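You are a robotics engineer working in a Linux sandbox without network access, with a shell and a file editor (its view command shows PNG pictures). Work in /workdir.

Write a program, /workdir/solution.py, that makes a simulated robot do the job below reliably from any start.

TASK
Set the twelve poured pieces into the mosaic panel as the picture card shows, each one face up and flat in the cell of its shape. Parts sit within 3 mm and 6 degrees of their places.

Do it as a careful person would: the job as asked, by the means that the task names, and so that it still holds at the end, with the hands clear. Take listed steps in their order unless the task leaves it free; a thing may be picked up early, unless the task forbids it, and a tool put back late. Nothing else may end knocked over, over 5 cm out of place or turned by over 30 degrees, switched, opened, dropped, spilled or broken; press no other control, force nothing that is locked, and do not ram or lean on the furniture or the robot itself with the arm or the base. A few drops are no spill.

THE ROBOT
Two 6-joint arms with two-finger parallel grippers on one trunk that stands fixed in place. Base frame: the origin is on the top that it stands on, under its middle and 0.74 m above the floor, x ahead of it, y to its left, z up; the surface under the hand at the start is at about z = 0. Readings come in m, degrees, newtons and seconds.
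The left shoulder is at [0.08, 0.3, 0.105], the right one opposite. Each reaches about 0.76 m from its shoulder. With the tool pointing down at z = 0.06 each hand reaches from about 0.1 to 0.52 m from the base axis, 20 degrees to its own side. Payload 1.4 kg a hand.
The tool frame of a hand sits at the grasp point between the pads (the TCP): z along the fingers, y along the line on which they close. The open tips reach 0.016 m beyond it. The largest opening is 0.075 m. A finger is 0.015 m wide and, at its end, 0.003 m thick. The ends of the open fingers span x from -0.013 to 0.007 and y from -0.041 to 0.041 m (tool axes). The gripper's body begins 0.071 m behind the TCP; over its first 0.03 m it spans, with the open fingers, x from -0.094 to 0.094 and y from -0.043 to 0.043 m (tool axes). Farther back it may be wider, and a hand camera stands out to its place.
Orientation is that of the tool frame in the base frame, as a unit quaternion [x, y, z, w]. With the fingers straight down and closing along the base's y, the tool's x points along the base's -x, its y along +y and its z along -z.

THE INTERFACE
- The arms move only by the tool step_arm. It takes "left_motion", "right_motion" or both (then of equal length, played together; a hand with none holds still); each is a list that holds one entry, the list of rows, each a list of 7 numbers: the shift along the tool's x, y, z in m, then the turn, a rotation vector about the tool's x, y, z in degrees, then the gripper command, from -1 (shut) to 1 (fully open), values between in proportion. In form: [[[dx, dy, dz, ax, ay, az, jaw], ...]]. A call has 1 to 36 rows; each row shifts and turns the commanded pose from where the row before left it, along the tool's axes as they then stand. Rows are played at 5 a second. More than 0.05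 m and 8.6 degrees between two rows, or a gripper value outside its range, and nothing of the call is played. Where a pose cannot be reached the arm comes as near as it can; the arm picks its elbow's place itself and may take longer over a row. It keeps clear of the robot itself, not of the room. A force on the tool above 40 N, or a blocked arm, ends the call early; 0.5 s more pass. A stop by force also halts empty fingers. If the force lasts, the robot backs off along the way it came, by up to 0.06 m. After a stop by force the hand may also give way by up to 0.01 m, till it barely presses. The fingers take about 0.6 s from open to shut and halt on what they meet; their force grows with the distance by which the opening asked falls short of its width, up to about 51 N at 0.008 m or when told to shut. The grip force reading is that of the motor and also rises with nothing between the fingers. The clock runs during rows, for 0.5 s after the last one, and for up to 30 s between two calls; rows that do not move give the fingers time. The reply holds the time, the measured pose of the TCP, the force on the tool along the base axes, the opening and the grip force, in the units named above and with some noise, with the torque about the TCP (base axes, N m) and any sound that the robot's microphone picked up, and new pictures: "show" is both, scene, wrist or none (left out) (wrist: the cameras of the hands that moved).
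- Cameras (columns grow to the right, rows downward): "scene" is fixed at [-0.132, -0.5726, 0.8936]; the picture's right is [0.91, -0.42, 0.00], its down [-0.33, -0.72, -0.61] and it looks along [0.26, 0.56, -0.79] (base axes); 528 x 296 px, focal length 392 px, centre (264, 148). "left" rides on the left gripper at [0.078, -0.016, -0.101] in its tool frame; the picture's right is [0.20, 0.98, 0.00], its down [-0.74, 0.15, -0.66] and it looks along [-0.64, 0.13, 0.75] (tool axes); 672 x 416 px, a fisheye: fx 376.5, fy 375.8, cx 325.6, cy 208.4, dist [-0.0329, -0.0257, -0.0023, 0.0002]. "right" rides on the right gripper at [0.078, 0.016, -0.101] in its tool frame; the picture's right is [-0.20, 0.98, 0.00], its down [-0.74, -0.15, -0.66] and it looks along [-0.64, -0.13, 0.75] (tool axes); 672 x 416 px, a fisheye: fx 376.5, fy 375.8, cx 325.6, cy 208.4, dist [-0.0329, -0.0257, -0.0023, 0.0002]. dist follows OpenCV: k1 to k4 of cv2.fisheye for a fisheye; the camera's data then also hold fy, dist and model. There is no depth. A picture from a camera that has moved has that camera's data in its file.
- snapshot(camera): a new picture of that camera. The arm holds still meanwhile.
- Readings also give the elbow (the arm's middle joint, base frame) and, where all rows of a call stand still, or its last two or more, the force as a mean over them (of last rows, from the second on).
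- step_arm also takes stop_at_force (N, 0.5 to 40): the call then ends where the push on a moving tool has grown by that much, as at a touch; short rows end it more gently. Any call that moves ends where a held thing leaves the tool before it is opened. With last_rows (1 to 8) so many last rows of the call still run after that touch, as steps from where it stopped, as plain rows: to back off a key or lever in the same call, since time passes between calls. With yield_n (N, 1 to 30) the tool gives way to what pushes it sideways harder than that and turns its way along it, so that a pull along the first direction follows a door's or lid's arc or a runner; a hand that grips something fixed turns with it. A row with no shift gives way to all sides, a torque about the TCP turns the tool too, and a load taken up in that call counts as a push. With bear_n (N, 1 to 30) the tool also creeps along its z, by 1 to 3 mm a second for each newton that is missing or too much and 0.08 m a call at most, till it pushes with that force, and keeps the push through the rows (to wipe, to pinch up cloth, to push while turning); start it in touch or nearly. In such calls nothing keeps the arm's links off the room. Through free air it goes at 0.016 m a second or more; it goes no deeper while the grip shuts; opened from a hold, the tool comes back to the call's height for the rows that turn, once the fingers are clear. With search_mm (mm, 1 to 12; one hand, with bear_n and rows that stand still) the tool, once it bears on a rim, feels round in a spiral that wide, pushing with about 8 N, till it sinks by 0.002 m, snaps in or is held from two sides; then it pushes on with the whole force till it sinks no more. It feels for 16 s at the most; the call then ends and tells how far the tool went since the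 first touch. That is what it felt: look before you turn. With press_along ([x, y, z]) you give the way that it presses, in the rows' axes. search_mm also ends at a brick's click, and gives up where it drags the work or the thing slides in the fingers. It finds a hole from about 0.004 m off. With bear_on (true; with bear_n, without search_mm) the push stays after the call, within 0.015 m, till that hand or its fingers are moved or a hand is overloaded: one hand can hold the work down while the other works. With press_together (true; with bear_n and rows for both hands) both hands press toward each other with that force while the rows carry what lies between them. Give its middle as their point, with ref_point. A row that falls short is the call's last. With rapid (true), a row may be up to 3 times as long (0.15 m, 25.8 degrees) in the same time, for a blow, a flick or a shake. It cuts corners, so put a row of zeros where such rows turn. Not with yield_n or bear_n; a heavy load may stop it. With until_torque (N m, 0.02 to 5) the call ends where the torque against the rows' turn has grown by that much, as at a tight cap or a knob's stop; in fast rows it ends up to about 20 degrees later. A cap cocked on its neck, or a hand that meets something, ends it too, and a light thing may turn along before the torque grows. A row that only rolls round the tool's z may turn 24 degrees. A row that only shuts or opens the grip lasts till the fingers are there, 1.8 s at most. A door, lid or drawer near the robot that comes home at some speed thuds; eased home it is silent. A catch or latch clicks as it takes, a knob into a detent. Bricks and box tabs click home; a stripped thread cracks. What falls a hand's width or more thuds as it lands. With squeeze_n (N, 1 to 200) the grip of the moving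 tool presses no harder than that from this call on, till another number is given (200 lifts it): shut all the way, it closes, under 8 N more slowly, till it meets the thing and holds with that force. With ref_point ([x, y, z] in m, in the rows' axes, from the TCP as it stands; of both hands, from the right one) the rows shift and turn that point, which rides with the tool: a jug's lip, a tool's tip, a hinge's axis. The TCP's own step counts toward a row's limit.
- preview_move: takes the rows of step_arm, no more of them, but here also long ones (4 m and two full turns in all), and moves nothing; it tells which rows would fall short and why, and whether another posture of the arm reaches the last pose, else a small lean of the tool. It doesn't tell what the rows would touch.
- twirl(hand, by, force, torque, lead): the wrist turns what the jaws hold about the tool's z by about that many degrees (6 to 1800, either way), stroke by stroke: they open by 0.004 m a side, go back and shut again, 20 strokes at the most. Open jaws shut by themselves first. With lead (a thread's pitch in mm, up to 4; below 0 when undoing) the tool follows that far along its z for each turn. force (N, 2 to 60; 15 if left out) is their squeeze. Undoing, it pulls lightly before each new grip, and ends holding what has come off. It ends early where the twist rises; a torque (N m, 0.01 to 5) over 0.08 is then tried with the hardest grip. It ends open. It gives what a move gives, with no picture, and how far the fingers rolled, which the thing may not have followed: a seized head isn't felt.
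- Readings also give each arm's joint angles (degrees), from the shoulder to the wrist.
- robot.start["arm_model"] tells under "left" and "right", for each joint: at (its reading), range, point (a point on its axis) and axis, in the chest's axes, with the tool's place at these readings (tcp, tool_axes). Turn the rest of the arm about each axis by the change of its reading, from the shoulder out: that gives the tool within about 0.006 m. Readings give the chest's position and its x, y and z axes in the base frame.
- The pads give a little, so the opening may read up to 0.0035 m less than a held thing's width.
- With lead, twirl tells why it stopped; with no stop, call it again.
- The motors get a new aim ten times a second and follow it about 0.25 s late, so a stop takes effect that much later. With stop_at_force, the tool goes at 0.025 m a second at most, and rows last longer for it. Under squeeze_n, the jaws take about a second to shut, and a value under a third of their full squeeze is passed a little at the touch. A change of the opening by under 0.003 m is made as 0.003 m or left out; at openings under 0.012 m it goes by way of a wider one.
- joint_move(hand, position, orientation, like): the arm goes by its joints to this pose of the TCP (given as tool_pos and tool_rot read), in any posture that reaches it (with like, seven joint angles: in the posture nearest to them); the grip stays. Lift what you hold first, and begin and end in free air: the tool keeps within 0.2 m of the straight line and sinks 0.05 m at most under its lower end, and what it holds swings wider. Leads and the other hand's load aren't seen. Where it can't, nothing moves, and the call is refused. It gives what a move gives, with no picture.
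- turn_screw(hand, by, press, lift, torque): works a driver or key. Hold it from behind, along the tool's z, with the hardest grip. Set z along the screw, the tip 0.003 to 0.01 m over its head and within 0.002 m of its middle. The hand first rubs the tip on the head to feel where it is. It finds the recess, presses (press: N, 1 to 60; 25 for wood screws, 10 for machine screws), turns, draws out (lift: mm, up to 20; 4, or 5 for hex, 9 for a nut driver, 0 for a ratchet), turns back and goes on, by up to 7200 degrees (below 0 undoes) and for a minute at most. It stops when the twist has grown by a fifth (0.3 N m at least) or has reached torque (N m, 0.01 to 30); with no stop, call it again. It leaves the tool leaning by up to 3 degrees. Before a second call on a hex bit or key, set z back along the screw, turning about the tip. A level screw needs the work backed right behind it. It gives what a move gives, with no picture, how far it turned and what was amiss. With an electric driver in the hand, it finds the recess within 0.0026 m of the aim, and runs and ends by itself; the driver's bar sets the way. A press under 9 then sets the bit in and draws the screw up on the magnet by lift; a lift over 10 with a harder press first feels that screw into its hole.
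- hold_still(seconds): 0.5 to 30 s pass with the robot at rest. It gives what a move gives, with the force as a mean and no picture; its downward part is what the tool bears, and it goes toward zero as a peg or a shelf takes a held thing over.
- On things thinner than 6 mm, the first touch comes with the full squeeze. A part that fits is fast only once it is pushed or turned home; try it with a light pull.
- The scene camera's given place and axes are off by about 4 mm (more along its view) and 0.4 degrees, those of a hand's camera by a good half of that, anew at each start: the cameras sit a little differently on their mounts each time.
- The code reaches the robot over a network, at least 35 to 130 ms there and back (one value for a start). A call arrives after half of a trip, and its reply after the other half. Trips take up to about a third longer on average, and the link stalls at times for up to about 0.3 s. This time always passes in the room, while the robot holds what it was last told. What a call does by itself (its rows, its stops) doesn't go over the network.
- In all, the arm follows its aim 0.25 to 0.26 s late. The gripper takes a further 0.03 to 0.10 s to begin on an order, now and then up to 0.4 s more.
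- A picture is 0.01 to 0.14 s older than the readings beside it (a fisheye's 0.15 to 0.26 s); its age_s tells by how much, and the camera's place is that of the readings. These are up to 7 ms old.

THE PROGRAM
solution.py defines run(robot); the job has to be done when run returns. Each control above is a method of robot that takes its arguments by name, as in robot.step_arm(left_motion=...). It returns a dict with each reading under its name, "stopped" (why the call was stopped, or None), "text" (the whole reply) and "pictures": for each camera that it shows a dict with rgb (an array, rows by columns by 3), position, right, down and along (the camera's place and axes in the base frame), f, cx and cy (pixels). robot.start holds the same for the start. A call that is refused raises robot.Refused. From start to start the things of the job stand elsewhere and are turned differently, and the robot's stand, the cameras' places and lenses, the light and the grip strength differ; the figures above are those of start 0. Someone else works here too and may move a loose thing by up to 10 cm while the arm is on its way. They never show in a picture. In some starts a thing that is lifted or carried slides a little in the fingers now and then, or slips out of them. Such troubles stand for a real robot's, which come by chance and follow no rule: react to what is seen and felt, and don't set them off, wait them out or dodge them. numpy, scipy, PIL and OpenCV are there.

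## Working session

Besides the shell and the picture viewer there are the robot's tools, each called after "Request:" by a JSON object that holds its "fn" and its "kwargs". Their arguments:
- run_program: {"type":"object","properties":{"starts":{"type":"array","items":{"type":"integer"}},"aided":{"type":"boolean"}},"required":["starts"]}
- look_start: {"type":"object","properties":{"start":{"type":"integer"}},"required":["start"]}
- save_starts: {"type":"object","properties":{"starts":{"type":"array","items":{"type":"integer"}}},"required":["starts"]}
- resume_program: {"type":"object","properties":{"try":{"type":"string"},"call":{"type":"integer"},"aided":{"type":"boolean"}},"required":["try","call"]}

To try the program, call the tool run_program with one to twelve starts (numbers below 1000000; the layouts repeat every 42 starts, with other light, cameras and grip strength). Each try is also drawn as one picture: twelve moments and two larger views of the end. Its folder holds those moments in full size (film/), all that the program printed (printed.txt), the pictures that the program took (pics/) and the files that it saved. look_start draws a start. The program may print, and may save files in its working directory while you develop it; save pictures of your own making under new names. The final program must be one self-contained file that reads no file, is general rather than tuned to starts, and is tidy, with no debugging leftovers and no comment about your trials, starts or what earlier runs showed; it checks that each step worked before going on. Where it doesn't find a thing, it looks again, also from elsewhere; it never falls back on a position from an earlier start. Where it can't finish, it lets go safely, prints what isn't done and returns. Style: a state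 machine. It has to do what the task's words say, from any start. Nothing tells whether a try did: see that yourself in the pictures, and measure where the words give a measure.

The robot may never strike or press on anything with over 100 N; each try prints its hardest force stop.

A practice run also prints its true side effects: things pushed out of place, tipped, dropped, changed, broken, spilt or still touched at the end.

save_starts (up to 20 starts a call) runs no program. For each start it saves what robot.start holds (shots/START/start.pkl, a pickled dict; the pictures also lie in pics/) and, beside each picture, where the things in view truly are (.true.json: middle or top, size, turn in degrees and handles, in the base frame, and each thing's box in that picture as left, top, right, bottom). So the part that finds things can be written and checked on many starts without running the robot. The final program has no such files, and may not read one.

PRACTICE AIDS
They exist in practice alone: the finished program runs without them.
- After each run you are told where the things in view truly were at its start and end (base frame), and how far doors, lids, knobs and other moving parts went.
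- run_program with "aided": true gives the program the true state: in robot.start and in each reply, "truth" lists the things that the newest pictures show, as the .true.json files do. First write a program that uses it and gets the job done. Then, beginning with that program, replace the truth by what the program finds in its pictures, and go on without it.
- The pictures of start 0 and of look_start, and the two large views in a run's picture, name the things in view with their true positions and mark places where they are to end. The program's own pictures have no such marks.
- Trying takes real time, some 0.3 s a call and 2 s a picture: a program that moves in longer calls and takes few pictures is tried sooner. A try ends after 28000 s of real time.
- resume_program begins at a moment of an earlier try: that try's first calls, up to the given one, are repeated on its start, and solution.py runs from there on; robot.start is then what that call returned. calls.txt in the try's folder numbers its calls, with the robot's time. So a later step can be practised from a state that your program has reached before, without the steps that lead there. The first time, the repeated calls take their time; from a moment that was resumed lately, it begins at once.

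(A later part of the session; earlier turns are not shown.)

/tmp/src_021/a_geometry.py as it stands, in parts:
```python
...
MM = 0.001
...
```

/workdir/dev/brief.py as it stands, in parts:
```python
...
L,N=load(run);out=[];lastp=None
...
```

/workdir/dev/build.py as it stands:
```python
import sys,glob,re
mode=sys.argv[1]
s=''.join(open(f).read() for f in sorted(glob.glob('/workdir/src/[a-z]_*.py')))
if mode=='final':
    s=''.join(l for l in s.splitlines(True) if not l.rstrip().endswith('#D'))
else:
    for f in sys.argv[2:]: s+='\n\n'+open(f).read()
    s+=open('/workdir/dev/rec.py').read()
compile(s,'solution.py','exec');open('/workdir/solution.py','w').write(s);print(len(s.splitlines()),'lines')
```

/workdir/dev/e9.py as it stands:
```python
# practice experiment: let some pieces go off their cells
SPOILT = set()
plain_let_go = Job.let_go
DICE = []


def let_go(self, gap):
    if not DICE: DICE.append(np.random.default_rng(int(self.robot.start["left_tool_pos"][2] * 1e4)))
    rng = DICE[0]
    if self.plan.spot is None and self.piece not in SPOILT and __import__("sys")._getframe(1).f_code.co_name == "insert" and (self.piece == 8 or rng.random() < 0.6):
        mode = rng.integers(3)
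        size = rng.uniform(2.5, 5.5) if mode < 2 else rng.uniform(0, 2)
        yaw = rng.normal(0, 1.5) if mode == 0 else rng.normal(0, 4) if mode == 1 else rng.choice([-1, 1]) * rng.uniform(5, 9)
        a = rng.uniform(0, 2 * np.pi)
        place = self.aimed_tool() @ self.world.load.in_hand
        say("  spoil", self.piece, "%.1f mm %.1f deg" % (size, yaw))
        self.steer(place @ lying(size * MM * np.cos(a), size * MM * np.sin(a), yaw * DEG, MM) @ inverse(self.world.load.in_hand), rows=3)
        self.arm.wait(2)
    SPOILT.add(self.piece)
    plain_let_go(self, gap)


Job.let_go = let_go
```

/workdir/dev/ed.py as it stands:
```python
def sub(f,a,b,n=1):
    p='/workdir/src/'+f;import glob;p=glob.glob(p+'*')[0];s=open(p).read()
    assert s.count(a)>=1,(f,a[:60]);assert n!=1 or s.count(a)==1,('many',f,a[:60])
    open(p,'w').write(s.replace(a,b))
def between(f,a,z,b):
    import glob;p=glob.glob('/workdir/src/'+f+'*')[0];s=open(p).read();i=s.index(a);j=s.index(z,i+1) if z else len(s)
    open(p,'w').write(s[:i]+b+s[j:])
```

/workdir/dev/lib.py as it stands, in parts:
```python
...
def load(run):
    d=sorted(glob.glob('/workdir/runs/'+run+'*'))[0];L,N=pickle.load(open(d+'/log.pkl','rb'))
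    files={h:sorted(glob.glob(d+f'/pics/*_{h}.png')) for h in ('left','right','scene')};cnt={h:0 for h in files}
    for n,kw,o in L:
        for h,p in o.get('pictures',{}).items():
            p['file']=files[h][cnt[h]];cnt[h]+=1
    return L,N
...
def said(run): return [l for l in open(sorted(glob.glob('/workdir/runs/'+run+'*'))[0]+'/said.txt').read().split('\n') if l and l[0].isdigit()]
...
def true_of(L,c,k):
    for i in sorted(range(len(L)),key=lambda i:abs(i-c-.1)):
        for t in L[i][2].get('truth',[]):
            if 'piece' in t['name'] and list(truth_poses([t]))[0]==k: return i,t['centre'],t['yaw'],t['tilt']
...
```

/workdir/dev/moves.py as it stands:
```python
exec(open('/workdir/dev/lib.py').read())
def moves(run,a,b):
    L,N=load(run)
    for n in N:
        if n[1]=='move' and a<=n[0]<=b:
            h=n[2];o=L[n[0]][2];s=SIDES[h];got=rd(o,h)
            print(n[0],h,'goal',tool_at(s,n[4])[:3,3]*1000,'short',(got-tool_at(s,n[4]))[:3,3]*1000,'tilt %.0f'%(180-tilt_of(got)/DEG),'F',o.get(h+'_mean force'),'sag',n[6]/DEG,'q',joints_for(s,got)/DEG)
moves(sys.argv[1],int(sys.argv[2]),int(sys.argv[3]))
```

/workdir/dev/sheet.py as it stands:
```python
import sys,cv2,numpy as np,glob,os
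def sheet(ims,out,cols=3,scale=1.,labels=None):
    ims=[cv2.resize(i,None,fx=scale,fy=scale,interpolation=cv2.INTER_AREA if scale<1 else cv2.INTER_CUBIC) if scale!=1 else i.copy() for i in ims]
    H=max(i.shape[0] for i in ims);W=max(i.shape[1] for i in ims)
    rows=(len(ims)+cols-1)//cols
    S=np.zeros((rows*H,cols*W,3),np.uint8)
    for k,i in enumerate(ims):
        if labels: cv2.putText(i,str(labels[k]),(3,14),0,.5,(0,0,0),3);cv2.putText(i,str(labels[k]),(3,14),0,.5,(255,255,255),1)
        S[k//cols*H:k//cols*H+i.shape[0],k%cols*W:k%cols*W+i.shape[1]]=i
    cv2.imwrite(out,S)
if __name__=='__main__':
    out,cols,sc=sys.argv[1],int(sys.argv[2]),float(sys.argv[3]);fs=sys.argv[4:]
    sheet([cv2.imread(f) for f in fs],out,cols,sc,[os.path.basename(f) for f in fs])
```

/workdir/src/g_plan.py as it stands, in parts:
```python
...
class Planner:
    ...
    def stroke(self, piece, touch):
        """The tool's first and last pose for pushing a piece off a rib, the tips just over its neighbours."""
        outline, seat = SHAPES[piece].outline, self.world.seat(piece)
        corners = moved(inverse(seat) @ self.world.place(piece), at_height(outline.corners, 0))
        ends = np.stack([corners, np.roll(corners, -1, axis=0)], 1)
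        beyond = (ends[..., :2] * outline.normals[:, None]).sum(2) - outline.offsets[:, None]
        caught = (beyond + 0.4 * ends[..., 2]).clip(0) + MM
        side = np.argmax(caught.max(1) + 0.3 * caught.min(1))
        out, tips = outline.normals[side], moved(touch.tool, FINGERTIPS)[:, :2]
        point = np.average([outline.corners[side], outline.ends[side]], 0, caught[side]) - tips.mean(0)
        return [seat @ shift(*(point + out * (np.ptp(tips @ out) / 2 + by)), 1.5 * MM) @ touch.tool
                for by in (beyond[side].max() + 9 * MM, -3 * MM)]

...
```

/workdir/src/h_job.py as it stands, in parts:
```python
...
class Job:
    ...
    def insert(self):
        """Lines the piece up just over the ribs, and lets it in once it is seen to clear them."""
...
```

```bash
cd /workdir/dev; cat > nudges.py <<'EOF'
from lib import *
for run in sorted(sys.argv[1:]):
    run=os.path.basename(run); S=said(run); L=load(run)[0]
    for i,l in enumerate(S):
        w=l.split()
        if w[1]=='spoil':
            k=int(w[2]); e=[int(x.split()[0]) for x in S[i+1:] if x.split()[1]=='choose'][0]
            b,fin=true_of(L,e,k),true_of(L,len(L),k)
            nxt=[x for x in S[i+1:i+4] if 'askew' in x]
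            if b[1][2]>.0226 or nxt: print(run,l,'-> true',((np.array(b[1])-fin[1])*1000).round(),'yaw',b[2]-fin[2],'tilt',b[3],'|',nxt[0][4:] if nxt else 'NOT SEEN ASKEW')
        if w[1]=='nudge':
            k=int(w[2]);c=int(w[0]);e=[int(x.split()[0]) for x in S[i+1:] if x.split()[1]=='choose'][0]
            a,b=true_of(L,c,k),true_of(L,e,k);fin=true_of(L,len(L),k)
            F=[np.round(L[j][2].get(h+'_ft_force'),0).tolist() for j in range(c+1,e+1) for h in ('left','right') if h+'_motion' in L[j][1]]
            print('     nudge',c,'p',k,'off',((np.array(a[1])-fin[1])*1000).round(),'yaw',a[2]-fin[2],'t',a[3],'->',((np.array(b[1])-fin[1])*1000).round(),'yaw',b[2]-fin[2],'t',b[3],'OK' if b[1][2]<.0226 else 'no')
EOF
python nudges.py ../runs/022_*; for r in ../runs/022_*; do echo $r; python brief.py $(basename $r) | grep -v "None.*: reach grip carry insert inspect$" | cut -c1-200; done
```

```text
022_start0 101   spoil 8 2.8 mm -1.8 deg -> true [ 0. -3.  3.] yaw -1.0 tilt 10 |   askew [ 0.13  3.37  3.93  8.86  0.17 -0.89] True
     nudge 104 p 8 off [ 0. -3.  3.] yaw -1.0 t 10 -> [0. 0. 0.] yaw 0.0 t 0 OK
022_start17 62   spoil 10 2.6 mm -7.5 deg -> true [1. 1. 4.] yaw -4.0 tilt 7 |  askew [-0.18 -2.32  4.6  -6.42 -0.94 -4.51] True
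     nudge 65 p 10 off [1. 1. 4.] yaw -4.0 t 7 -> [1. 1. 4.] yaw -4.0 t 7 no
     nudge 71 p 10 off [1. 1. 4.] yaw -4.0 t 7 -> [0. 0. 0.] yaw 0.0 t 0 OK
022_start17 87   spoil 9 2.7 mm 0.6 deg -> true [-1. -3.  3.] yaw -1.0 tilt 9 |  askew [ 0.82  3.73  4.88  8.32 -0.25 -0.01] True
     nudge 91 p 9 off [-1. -3.  3.] yaw -1.0 t 9 -> [0. 0. 0.] yaw 0.0 t 0 OK
022_start17 126   spoil 11 2.0 mm -8.8 deg -> true [ 0. -3.  3.] yaw -3.0 tilt 11 |   askew [ 0.65  4.99  4.67 10.22  0.25 -2.02] True
     nudge 130 p 11 off [ 0. -3.  3.] yaw -3.0 t 11 -> [0. 0. 0.] yaw 0.0 t 0 OK
022_start26 54   spoil 11 5.2 mm 0.7 deg -> true [ 0. -4.  3.] yaw 0.0 tilt 10 |  askew [ 3.97  0.63  4.93  3.78 -8.28 -0.83] True
     nudge 58 p 11 off [ 0. -4.  3.] yaw 0.0 t 10 -> [0. 0. 0.] yaw 0.0 t 0 OK
022_start26 69   spoil 9 4.1 mm -4.0 deg -> true [0. 2. 4.] yaw -6.0 tilt 10 |  askew [-4.04  1.13  5.73  2.39  9.04 -6.39] True
     nudge 73 p 9 off [0. 2. 4.] yaw -6.0 t 10 -> [0. 1. 3.] yaw -4.0 t 9 no
     nudge 79 p 9 off [0. 1. 3.] yaw -4.0 t 9 -> [0. 1. 3.] yaw -4.0 t 9 no
     nudge 85 p 9 off [0. 1. 3.] yaw -4.0 t 9 -> [0. 1. 3.] yaw -4.0 t 9 no
022_start26 181   spoil 3 5.4 mm -0.8 deg -> true [0. 3. 4.] yaw -2.0 tilt 9 |   askew [-3.01  0.41  4.66  0.15  8.24 -1.06] True
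     nudge 185 p 3 off [0. 3. 4.] yaw -2.0 t 9 -> [0. 0. 0.] yaw 0.0 t 0 OK
022_start33 67   spoil 7 0.2 mm -8.6 deg -> true [ 1. -4.  3.] yaw -4.0 tilt 9 |  askew [ 4.64 -0.23  6.09  0.03 -8.87 -3.54] True
     nudge 71 p 7 off [ 1. -4.  3.] yaw -4.0 t 9 -> [0. 0. 0.] yaw 0.0 t 0 OK
022_start5 90   spoil 0 3.1 mm -1.1 deg -> true [-1. -3.  3.] yaw -3.0 tilt 11 |  askew [-2.86  0.04  3.88 -2.5  10.65 -2.36] True
     nudge 94 p 0 off [-1. -3.  3.] yaw -3.0 t 11 -> [ 0. -2.  3.] yaw -3.0 t 11 no
     nudge 100 p 0 off [ 0. -2.  3.] yaw -3.0 t 11 -> [ 0. -2.  3.] yaw -3.0 t 11 no
     nudge 106 p 0 off [ 0. -2.  3.] yaw -3.0 t 11 -> [0. 0. 0.] yaw 0.0 t 0 OK
../runs/022_start0
 begin survey missing
  PANEL [0.289, 0.038, 0.011] -175.0
18 1 1 Grasp 0.4 None [T@18 161 439 8 y46 t0]: reach grip carry insert spoil inspect
32 3 1 Grasp 0.5 None [T@32 320 196 8 y156 t0]: reach grip carry insert spoil inspect
57 5 1 Grasp 0.9 None [T@57 56 153 8 y133 t0]: reach grip carry insert spoil inspect
83 11 -1 Grasp 2.7 None [T@83 220 -160 8 y10 t0]: reach grip carry insert spoil inspect
94 8 -1 Grasp 1.0 None [T@94 423 -294 8 y97 t0]: reach grip carry insert spoil inspect askew([ 0.13 3.37 3.93 8.86 0.17 -0.89] True)
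102 8 -1 Touch 0.2 None [T@102 371 -9 25 y-176 t10]: reach nudge inspect
133 9 -1 Grasp 5.0 [ 0.18 -0.16] [T@133 131 -215 8 y-58 t0]: reach grip lay_down slid inspect
140 9 -1 Grasp 0.6 None [T@140 179 -172 8 y28 t0]: reach grip carry insert inspect check@151 finish
../runs/022_start11
 begin survey missing
  PANEL [0.35, 0.14, 0.011] -90.0
18 3 1 Grasp 0.5 None [T@18 327 421 8 y-149 t0]: reach grip carry insert spoil inspect
40 5 1 Grasp 0.9 None [T@40 162 172 8 y-153 t0]: reach grip carry insert spoil inspect
65 4 1 Grasp 1.5 None [T@65 360 -59 8 y-94 t0]: reach grip carry insert spoil inspect
98 7 1 Grasp 3.5 None [T@98 486 181 8 y159 t0]: reach grip carry insert spoil inspect
115 0 -1 Grasp 4.0 [ 0.18 -0.06] [T@115 284 -224 8 y143 t0]: reach grip lay_down inspect
134 8 1 Grasp 5.3 None [T@134 290 -133 8 y74 t0]: reach grip carry insert spoil inspect
147 9 -1 Grasp 6.9 [0.2 0.12] [T@147 476 -100 8 y-32 t0]: reach grip lay_down inspect
156 9 1 Grasp 3.1 None [T@156 194 120 8 y2 t0]: reach grip carry insert inspect check@166 search@173 check@174 finish
../runs/022_start17
 begin survey missing
  PANEL [0.398, 0.13, 0.011] 172.0
18 3 1 Grasp 0.5 None [T@18 405 319 8 y-50 t0]: reach grip carry insert spoil inspect
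43 5 1 Grasp 0.8 None [T@43 158 117 8 y-78 t0]: reach grip carry insert spoil inspect
54 10 1 Grasp 1.1 None [T@54 219 336 8 y-164 t0]: reach grip carry insert spoil inspect askew([-0.18 -2.32 4.6 -6.42 -0.94 -4.51] True)
63 10 1 Touch 0.0 None [T@63 370 90 26 y167 t7]: reach nudge inspect askew([-0.95 -2.27 5.25 -7.03 -0.45 -3.72] True)
69 10 1 Touch 0.0 None [T@69 370 90 26 y167 t7]: reach nudge inspect
75 9 1 Grasp 1.3 None [T@75 230 -100 8 y-25 t0]: reach grip carry insert spoil inspect askew([ 0.82 3.73 4.88 8.32 -0.25 -0.01] True)
88 9 1 Touch 0.3 None [T@88 422 75 25 y171 t9]: reach nudge inspect
116 11 -1 Grasp 3.5 None [T@116 236 -224 8 y3 t0]: reach grip carry insert spoil inspect askew([ 0.65 4.99 4.67 10.22 0.25 -2.02] True)
127 11 1 Touch 0.0 None [T@127 321 86 25 y169 t11]: reach nudge inspect
134 4 1 Grasp 4.3 None [T@134 78 -86 8 y-99 t0]: reach grip carry insert spoil inspect
144 2 -1 Grasp 6.5 [ 0.28 -0.04] [T@144 505 -169 8 y77 t0]: reach grip lay_down inspect
162 8 -1 Grasp 6.7 [ 0.32 -0.1 ] [T@162 371 -289 8 y153 t0]: reach grip lay_down inspect
170 8 1 Grasp 3.8 None [T@170 314 -107 8 y-81 t0]: reach grip carry insert inspect check@180 finish
../runs/022_start26
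 begin survey missing
  PANEL [0.371, -0.047, 0.011] -84.0
26 4 -1 Grasp 2.5 None [T@26 226 -446 8 y-106 t0]: reach grip !31( the held thing left the tool;) recover lost(4 [ 0.21 -0.45 0. ])
34 2 -1 Grasp 0.5 None [T@34 375 -391 8 y-133 t0]: reach grip carry insert spoil inspect
44 11 -1 Grasp 1.2 None [T@44 263 -365 8 y-89 t0]: reach grip carry insert spoil inspect askew([ 3.97 0.63 4.93 3.78 -8.28 -0.83] True)
55 11 -1 Touch 0.0 None [T@55 430 -114 25 y-85 t10]: reach nudge inspect
62 9 -1 Grasp 1.6 None [T@62 183 42 8 y-1 t0]: reach grip carry insert spoil inspect askew([-4.04 1.13 5.73 2.39 9.04 -6.39] True)
70 9 1 Touch 0.3 None [T@70 416 -7 26 y-91 t10]: reach nudge inspect askew([-2.88 0.38 5.49 1.05 8.34 -5.31] True)
77 9 1 Touch 0.3 None [T@77 416 -8 25 y-89 t9]: reach nudge inspect askew([-2.57 1.11 4.68 1.4 8. -5.15] True)
83 9 1 Touch 0.3 None [T@83 416 -8 25 y-89 t9]: reach nudge inspect askew([-3.78 -1.84 7.52 -0.42 7.98 -5.93] True)
121 0 -1 Grasp 4.3 None [T@121 244 -234 8 y86 t0]: reach grip carry insert spoil inspect
131 10 -1 Grasp 3.0 None [T@131 106 -30 8 y-99 t0]: reach grip carry insert spoil inspect
143 8 -1 Grasp 3.4 None [T@143 439 -282 8 y-127 t0]: reach grip carry insert spoil inspect
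153 4 -1 Grasp 3.8 None [T@153 223 -446 8 y-106 t0]: reach grip !157( the held thing left the tool;) recover lost(4 [ 0.21 -0.45 0. ])
160 4 -1 Grasp 0.5 None [T@160 205 -418 8 y-141 t0]: reach grip carry insert spoil inspect
169 3 1 Grasp 6.6 None [T@169 373 288 8 y150 t0]: reach grip carry insert spoil inspect askew([-3.01 0.41 4.66 0.15 8.24 -1.06] True)
182 3 -1 Touch 0.0 None [T@182 333 -121 26 y-86 t9]: reach nudge inspect
189 7 1 Grasp 6.5 [0.16 0.02] [T@189 356 179 8 y35 t0]: reach grip lay_down inspect
198 7 -1 Grasp 3.3 None [T@198 163 26 8 y1 t0]: reach grip carry insert inspect check@209 finish
../runs/022_start33
 begin survey missing
  PANEL [0.35, 0.14, 0.011] -90.0
46 10 1 Grasp 1.2 None [T@46 185 445 8 y61 t0]: reach grip carry insert spoil inspect
59 7 1 Grasp 1.3 None [T@59 336 348 8 y-4 t0]: reach grip carry insert spoil inspect askew([ 4.64 -0.23 6.09 0.03 -8.87 -3.54] True)
68 7 1 Touch 0.3 None [T@68 362 63 25 y-94 t9]: reach nudge inspect
75 9 1 Grasp 1.4 None [T@75 156 28 8 y151 t0]: reach grip carry insert spoil inspect
84 0 1 Grasp 1.5 None [T@84 493 210 8 y166 t0]: reach
86 0 1 Grasp 2.2 None [T@86 499 151 8 y165 t0]: reach grip carry insert spoil inspect
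107 2 -1 Grasp 4.7 None [T@107 495 -198 8 y165 t0]: reach grip carry slid insert spoil inspect
116 4 -1 Grasp 3.4 [ 0.14 -0.08] [T@116 73 -141 8 y4 t0]: reach grip lay_down inspect
134 5 1 Grasp 5.5 [0.46 0.36] [T@134 553 461 8 y-63 t0]: reach grip lay_down inspect
150 8 -1 Grasp 6.2 [ 0.32 -0.04] [T@150 260 -229 8 y-89 t0]: reach grip lay_down inspect
158 8 1 Grasp 3.2 None [T@158 324 -46 8 y39 t0]: reach grip carry insert inspect check@167 search@174 check@175 finish
../runs/022_start5
 begin survey missing
  PANEL [0.332, 0.038, 0.011] 88.0
45 4 1 Grasp 1.5 None [T@45 166 -133 8 y85 t0]: reach grip carry insert spoil inspect
55 3 1 Grasp 1.6 None [T@55 172 144 8 y0 t0]: reach grip carry insert spoil inspect
63 6 1 Grasp 1.9 None [T@63 406 211 8 y-65 t0]: reach grip carry insert spoil inspect
71 8 -1 Grasp 3.0 None [T@71 491 -337 8 y48 t0]: reach grip carry insert spoil inspect
83 0 -1 Grasp 1.1 None [T@83 477 -243 8 y-3 t0]: reach grip carry insert spoil inspect askew([-2.86 0.04 3.88 -2.5 10.65 -2.36] True)
91 0 -1 Touch 0.2 None [T@91 377 -41 25 y85 t11]: reach nudge inspect askew([-1.43 -0.06 2.8 -2.68 11.81 -2.95] True)
98 0 -1 Touch 0.2 None [T@98 378 -40 25 y85 t11]: reach nudge inspect askew([-6.34 -0.95 7.48 -1.78 13.19 -1.77] True)
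104 0 -1 Touch 0.2 None [T@104 378 -40 25 y85 t11]: reach nudge inspect
120 2 -1 Grasp 3.3 None [T@120 342 -262 8 y80 t0]: reach grip carry insert spoil inspect
130 1 1 Grasp 8.0 [ 0.16 -0.02] [T@130 483 68 8 y-114 t0]: reach grip lay_down inspect
150 7 1 Grasp 7.2 [0.46 0.26] [T@150 588 284 8 y-72 t0]: reach grip lay_down inspect
161 7 1 Grasp 0.8 None [T@161 447 261 8 y0 t0]: reach grip carry insert inspect check@171 finish
```

```bash
cd /workdir/dev; cat show.py; python show.py 022_start5 95,96,98,101,102,104,107,108,110 3 0.75; cp /tmp/a.png /tmp/b.png; python show.py 022_start26 74,75,77,80,81,83,86,87,89 3 0.75; python moves.py 022_start5 94 110
```

```text
"""show.py RUN call[,call..] [cols] [scale] : pictures with the fits drawn in"""
from lib import *
run=sys.argv[1];L,N=load(run);calls=[int(c) for c in sys.argv[2].split(',')]
cols=int(sys.argv[3]) if len(sys.argv)>3 else 2;s=float(sys.argv[4]) if len(sys.argv)>4 else 1.4
ims=[]
for c in calls:
    for h,p in full(L[c][2])['pictures'].items():
        im=canvas(p,s,.8);txt=[]
        for n in N:
            if n[1]=='fit' and n[2]==c and n[3]==h:
                txt.append((n[4] if not isinstance(n[4],tuple) else (n[4][0],int(n[4][1])),round(float(n[6]),2),n[7]))
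                if n[8] is not None and not (isinstance(n[4],tuple) and n[4][0]=='spot'):
                    uv=n[8].astype(float);dots(im,uv[n[9]],(0,255,0),s,1);dots(im,uv[~n[9]],(0,0,255),s,1)
        print(c,h,'open %.1f'%(L[c][2][h+'_opening']*1000),' '.join('%s:%.2f/%d'%t for t in txt))
        cv2.putText(im,str(c),(5,25),0,.8,(255,255,0),2);ims.append(im)
sheet(ims,'/tmp/a.png',cols)
95 right open 0.0 12:0.74/658
96 right open 0.0 12:0.73/640
98 right open 0.0 12:0.89/772 13:0.99/310 ('seat', 0):0.62/65 ('spot', 7):1.00/40 ('askew', 0):1.00/65 ('askew', 0):1.00/65 ('askew', 0):1.00/65 ('askew', 0):1.00/65 ('askew', 0):1.00/65 1:0.94/154
101 right open 0.0 12:0.79/588
102 right open 0.0 12:0.77/515
104 right open 0.0 12:0.90/722 13:0.98/262 ('seat', 0):0.62/65 ('askew', 0):0.97/65 ('askew', 0):0.94/65 ('askew', 0):0.97/65 ('askew', 0):0.97/65 ('askew', 0):0.97/65 1:0.82/154
107 right open 0.0 12:0.95/300
108 right open 0.0 12:0.98/311
110 right open 0.0 12:0.92/308 13:0.99/185 ('seat', 0):0.92/64 ('spot', 7):1.00/126 ('spot', 9):0.99/168 ('spot', 1):0.96/131 1:0.91/131 2:1.00/49 9:0.99/168
74 left open 0.0 12:0.89/578
75 left open 0.0 12:0.88/582
77 left open 0.0 12:0.94/474 13:1.00/174 ('seat', 9):0.33/67 ('spot', 6):1.00/121 ('spot', 8):1.00/109 6:1.00/121 8:1.00/109 ('askew', 9):0.85/66 ('askew', 9):0.98/66 ('askew', 9):0.64/66 ('askew', 9):0.52/67 ('askew', 9):0.73/67 ('askew', 9):0.98/66
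80 left open 0.0 12:0.88/717
81 left open 0.0 12:0.87/669
83 left open 0.0 12:0.95/564 13:0.96/241 ('seat', 9):0.35/66 ('spot', 6):1.00/66 ('spot', 8):1.00/109 6:1.00/67 8:1.00/109 ('askew', 9):0.98/66 ('askew', 9):0.98/66 ('askew', 9):0.66/67 ('askew', 9):0.63/65 ('askew', 9):0.59/63 ('askew', 9):0.98/66
86 left open 0.0 12:0.85/535
87 left open 0.0 12:0.87/523
89 left open 0.0 12:0.98/443 13:1.00/155 ('seat', 9):0.33/66 ('spot', 6):0.97/128 ('spot', 8):1.00/109 6:0.97/130 8:1.00/109 ('askew', 9):0.95/66 ('askew', 9):0.95/66 ('askew', 9):0.95/66 ('askew', 9):0.53/66 ('askew', 9):0.91/66 ('askew', 9):0.95/66
94 right goal [378.32 -41.92  76.31] short [-0.02  1.62 -0.61] tilt 10 F [0.54, 0.66, 0.5] sag [ 0.1  -0.11  0.3  -0.26  0.03 -0.01] q [ 41.16  30.91  75.42  65.35  84.61 -42.51]
95 right goal [380.95 -87.69  59.83] short [ 0.75 -0.71 -1.73] tilt 20 F [1.36, 0.74, 0.17] sag [-0.01 -0.05  0.12  0.07  0.01 -0.11] q [ 31.01  21.88  92.82  54.76  72.73 -53.35]
96 right goal [382.46 -88.51  49.88] short [-0.76 -0.69  0.82] tilt 21 F [0.05, 0.15, 0.5] sag [ 0.09 -0.09 -0.07  0.33  0.02 -0.07] q [ 30.72  22.01  94.4   52.93  72.32 -53.33]
97 right goal [382.04 -88.03  49.69] short [ 0.86  1.13 -0.79] tilt 20 F [1.04, 0.81, 0.26] sag [ 0.17  0.04 -0.14  0.23  0.17  0.01] q [ 31.1   22.68  93.84  52.89  72.77 -53.09]
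98 right goal [379.83 -44.87  75.21] short [1.27 1.87 0.09] tilt 20 F [-1.79, -1.16, -0.63] sag [ 0.17  0.04 -0.14  0.23  0.17  0.01] q [ 36.67  26.19  82.82  58.57  74.04 -47.8 ]
100 right goal [378.36 -39.61  75.55] short [-0.76 -0.39  0.35] tilt 8 F [-1.88, -1.52, -0.93] sag [ 0.09 -0.18  0.18  0.19  0.17  0.13] q [ 41.52  34.12  70.37  71.45  83.66 -51.43]
101 right goal [378.04 -90.68  59.64] short [ 0.26 -0.62 -0.14] tilt 20 F [1.79, 1.11, 0.21] sag [ 0.02 -0.3   0.41 -0.14  0.04  0.11] q [ 30.8   22.51  91.46  58.86  71.22 -63.44]
102 right goal [379.   -91.92  49.7 ] short [-0.4   0.02  0.2 ] tilt 21 F [0.38, 0.28, 0.6] sag [ 0.04 -0.37  0.49 -0.21 -0.08 -0.12] q [ 30.48  22.54  93.7   56.31  70.65 -64.18]
103 right goal [379.02 -92.15  49.82] short [ 0.08  0.15 -0.92] tilt 20 F [1.92, 1.53, 0.01] sag [ 0.07 -0.39  0.55 -0.35  0.05  0.05] q [ 30.61  22.42  94.08  55.72  71.08 -63.86]
104 right goal [380.05 -46.11  79.79] short [-0.75 -0.39 -0.69] tilt 20 F [-2.13, -1.64, -1.21] sag [ 0.07 -0.39  0.55 -0.35  0.05  0.05] q [ 36.19  26.67  81.1   62.69  71.97 -57.81]
106 right goal [381.31 -42.07  79.31] short [-0.01 -0.33  1.19] tilt 25 F [-0.26, -1.01, -0.09] sag [ 0.07 -0.18  0.14 -0.04  0.05 -0.04] q [ 44.45  33.7   71.    70.17 114.89  46.37]
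107 right goal [376.72 -77.57  59.17] short [ 0.28 -0.93 -1.27] tilt 19 F [1.75, 1.51, 0.4] sag [ 0.02 -0.01  0.01  0.06 -0.08  0.07] q [ 35.88  19.95  95.77  49.17 101.44  38.19]
108 right goal [378.15 -78.21  48.83] short [0.75 0.81 1.37] tilt 19 F [0.14, 0.36, 0.96] sag [ 0.1  -0.1  -0.03  0.09 -0.08  0.16] q [ 35.84  20.78  96.42  47.69 101.44  38.27]
109 right goal [378.19 -77.87  48.82] short [ 0.31 -0.23 -1.02] tilt 19 F [1.05, 0.67, 0.28] sag [ 0.12 -0.19  0.29 -0.14  0.02  0.18] q [ 35.85  21.23  96.29  47.94 101.64  38.55]
110 right goal [381.82 -43.35  75.75] short [0.78 0.25 0.15] tilt 19 F [-0.51, -1.17, -0.49] sag [ 0.12 -0.19  0.29 -0.14  0.02  0.18] q [ 39.7   25.26  84.11  56.26 102.93  42.14]
```

View /tmp/b.png

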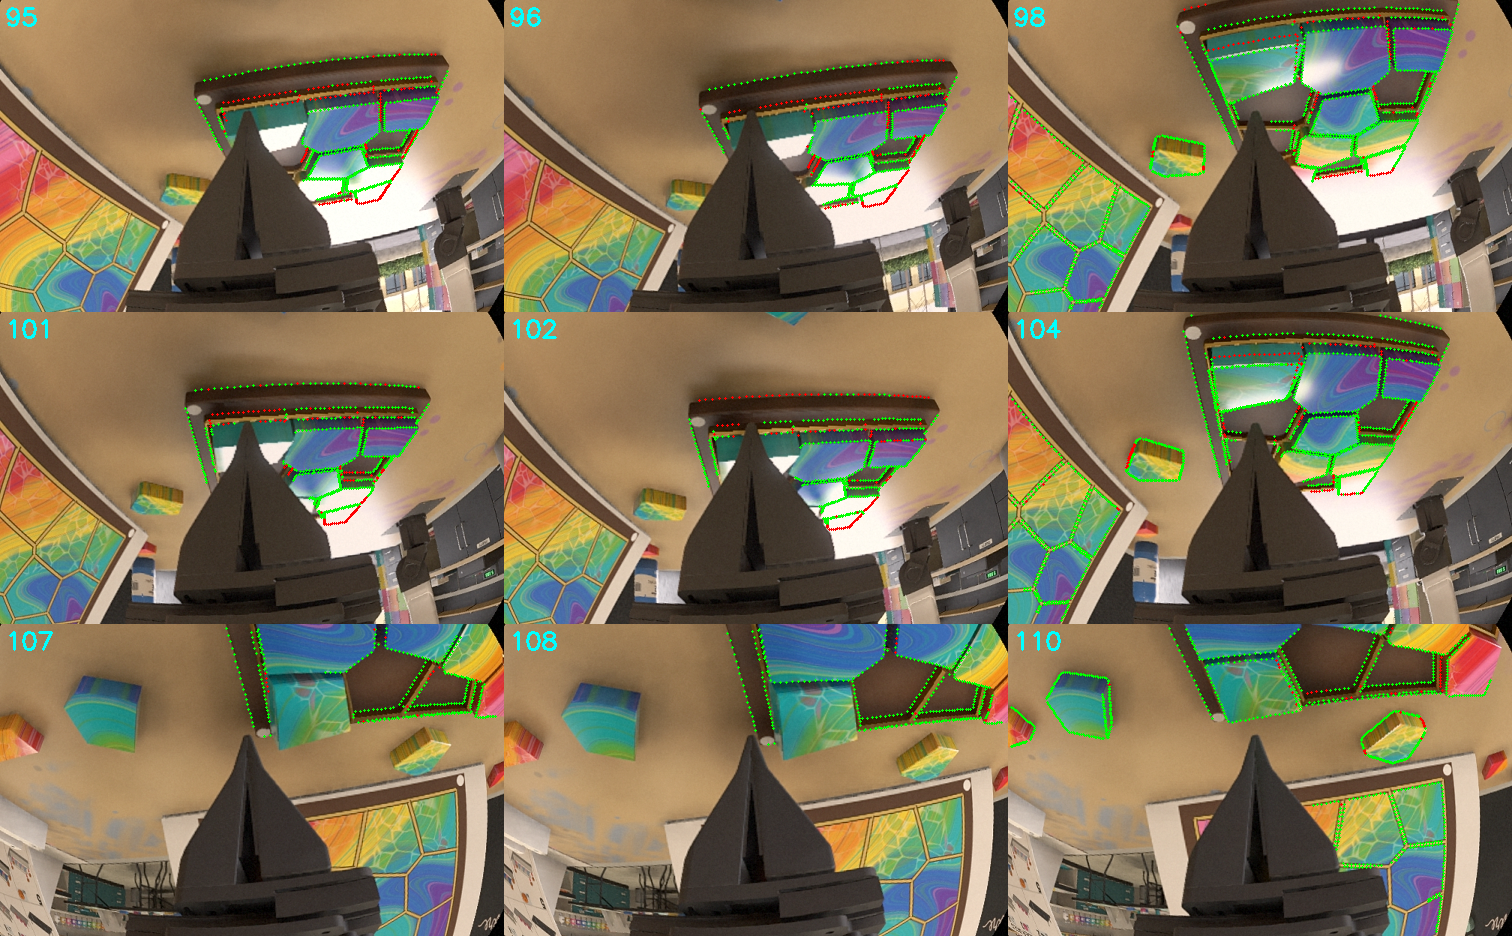

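View /tmp/a.png

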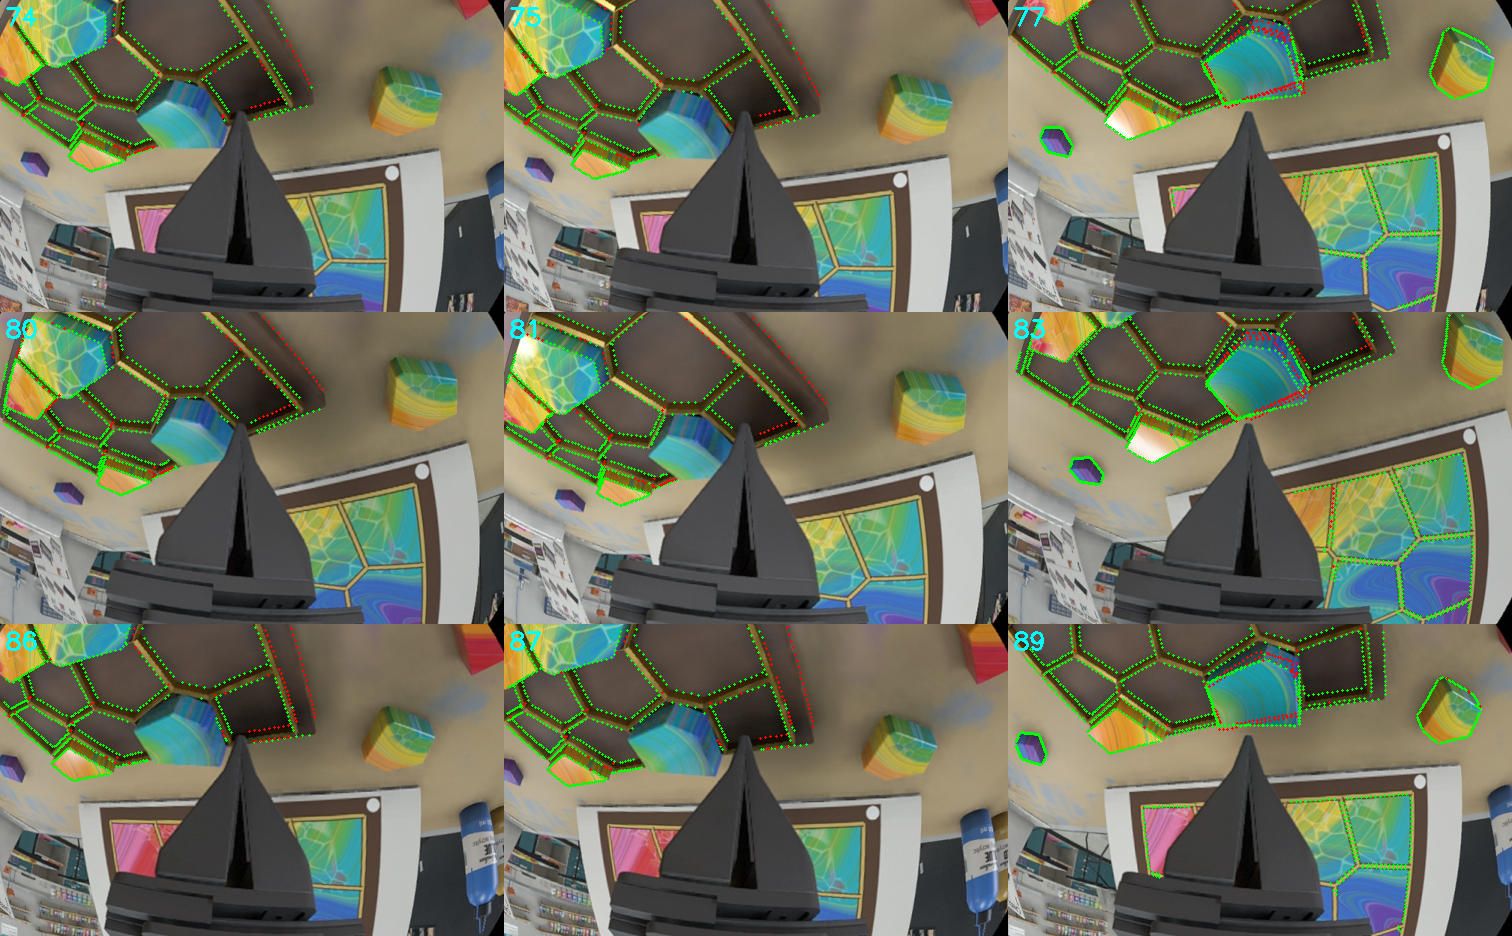

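```bash
cd /workdir; python - <<'EOF'
import sys; sys.path.insert(0, "/workdir/dev")
from ed import *
sub("g_", "beyond[side].max() + 9 * MM, -3 * MM)", "beyond[side].max() + 9 * MM, -7 * MM)")
EOF
sed -i 's/rng.uniform(2.5, 5.5)/rng.uniform(3.5, 7.5)/; s/rng.uniform(5, 9)/rng.uniform(8, 15)/; s/rng.random() < 0.6/rng.random() < 0.75/' dev/e9.py; python dev/build.py dev dev/e9.py
```

```text
2363 lines
```

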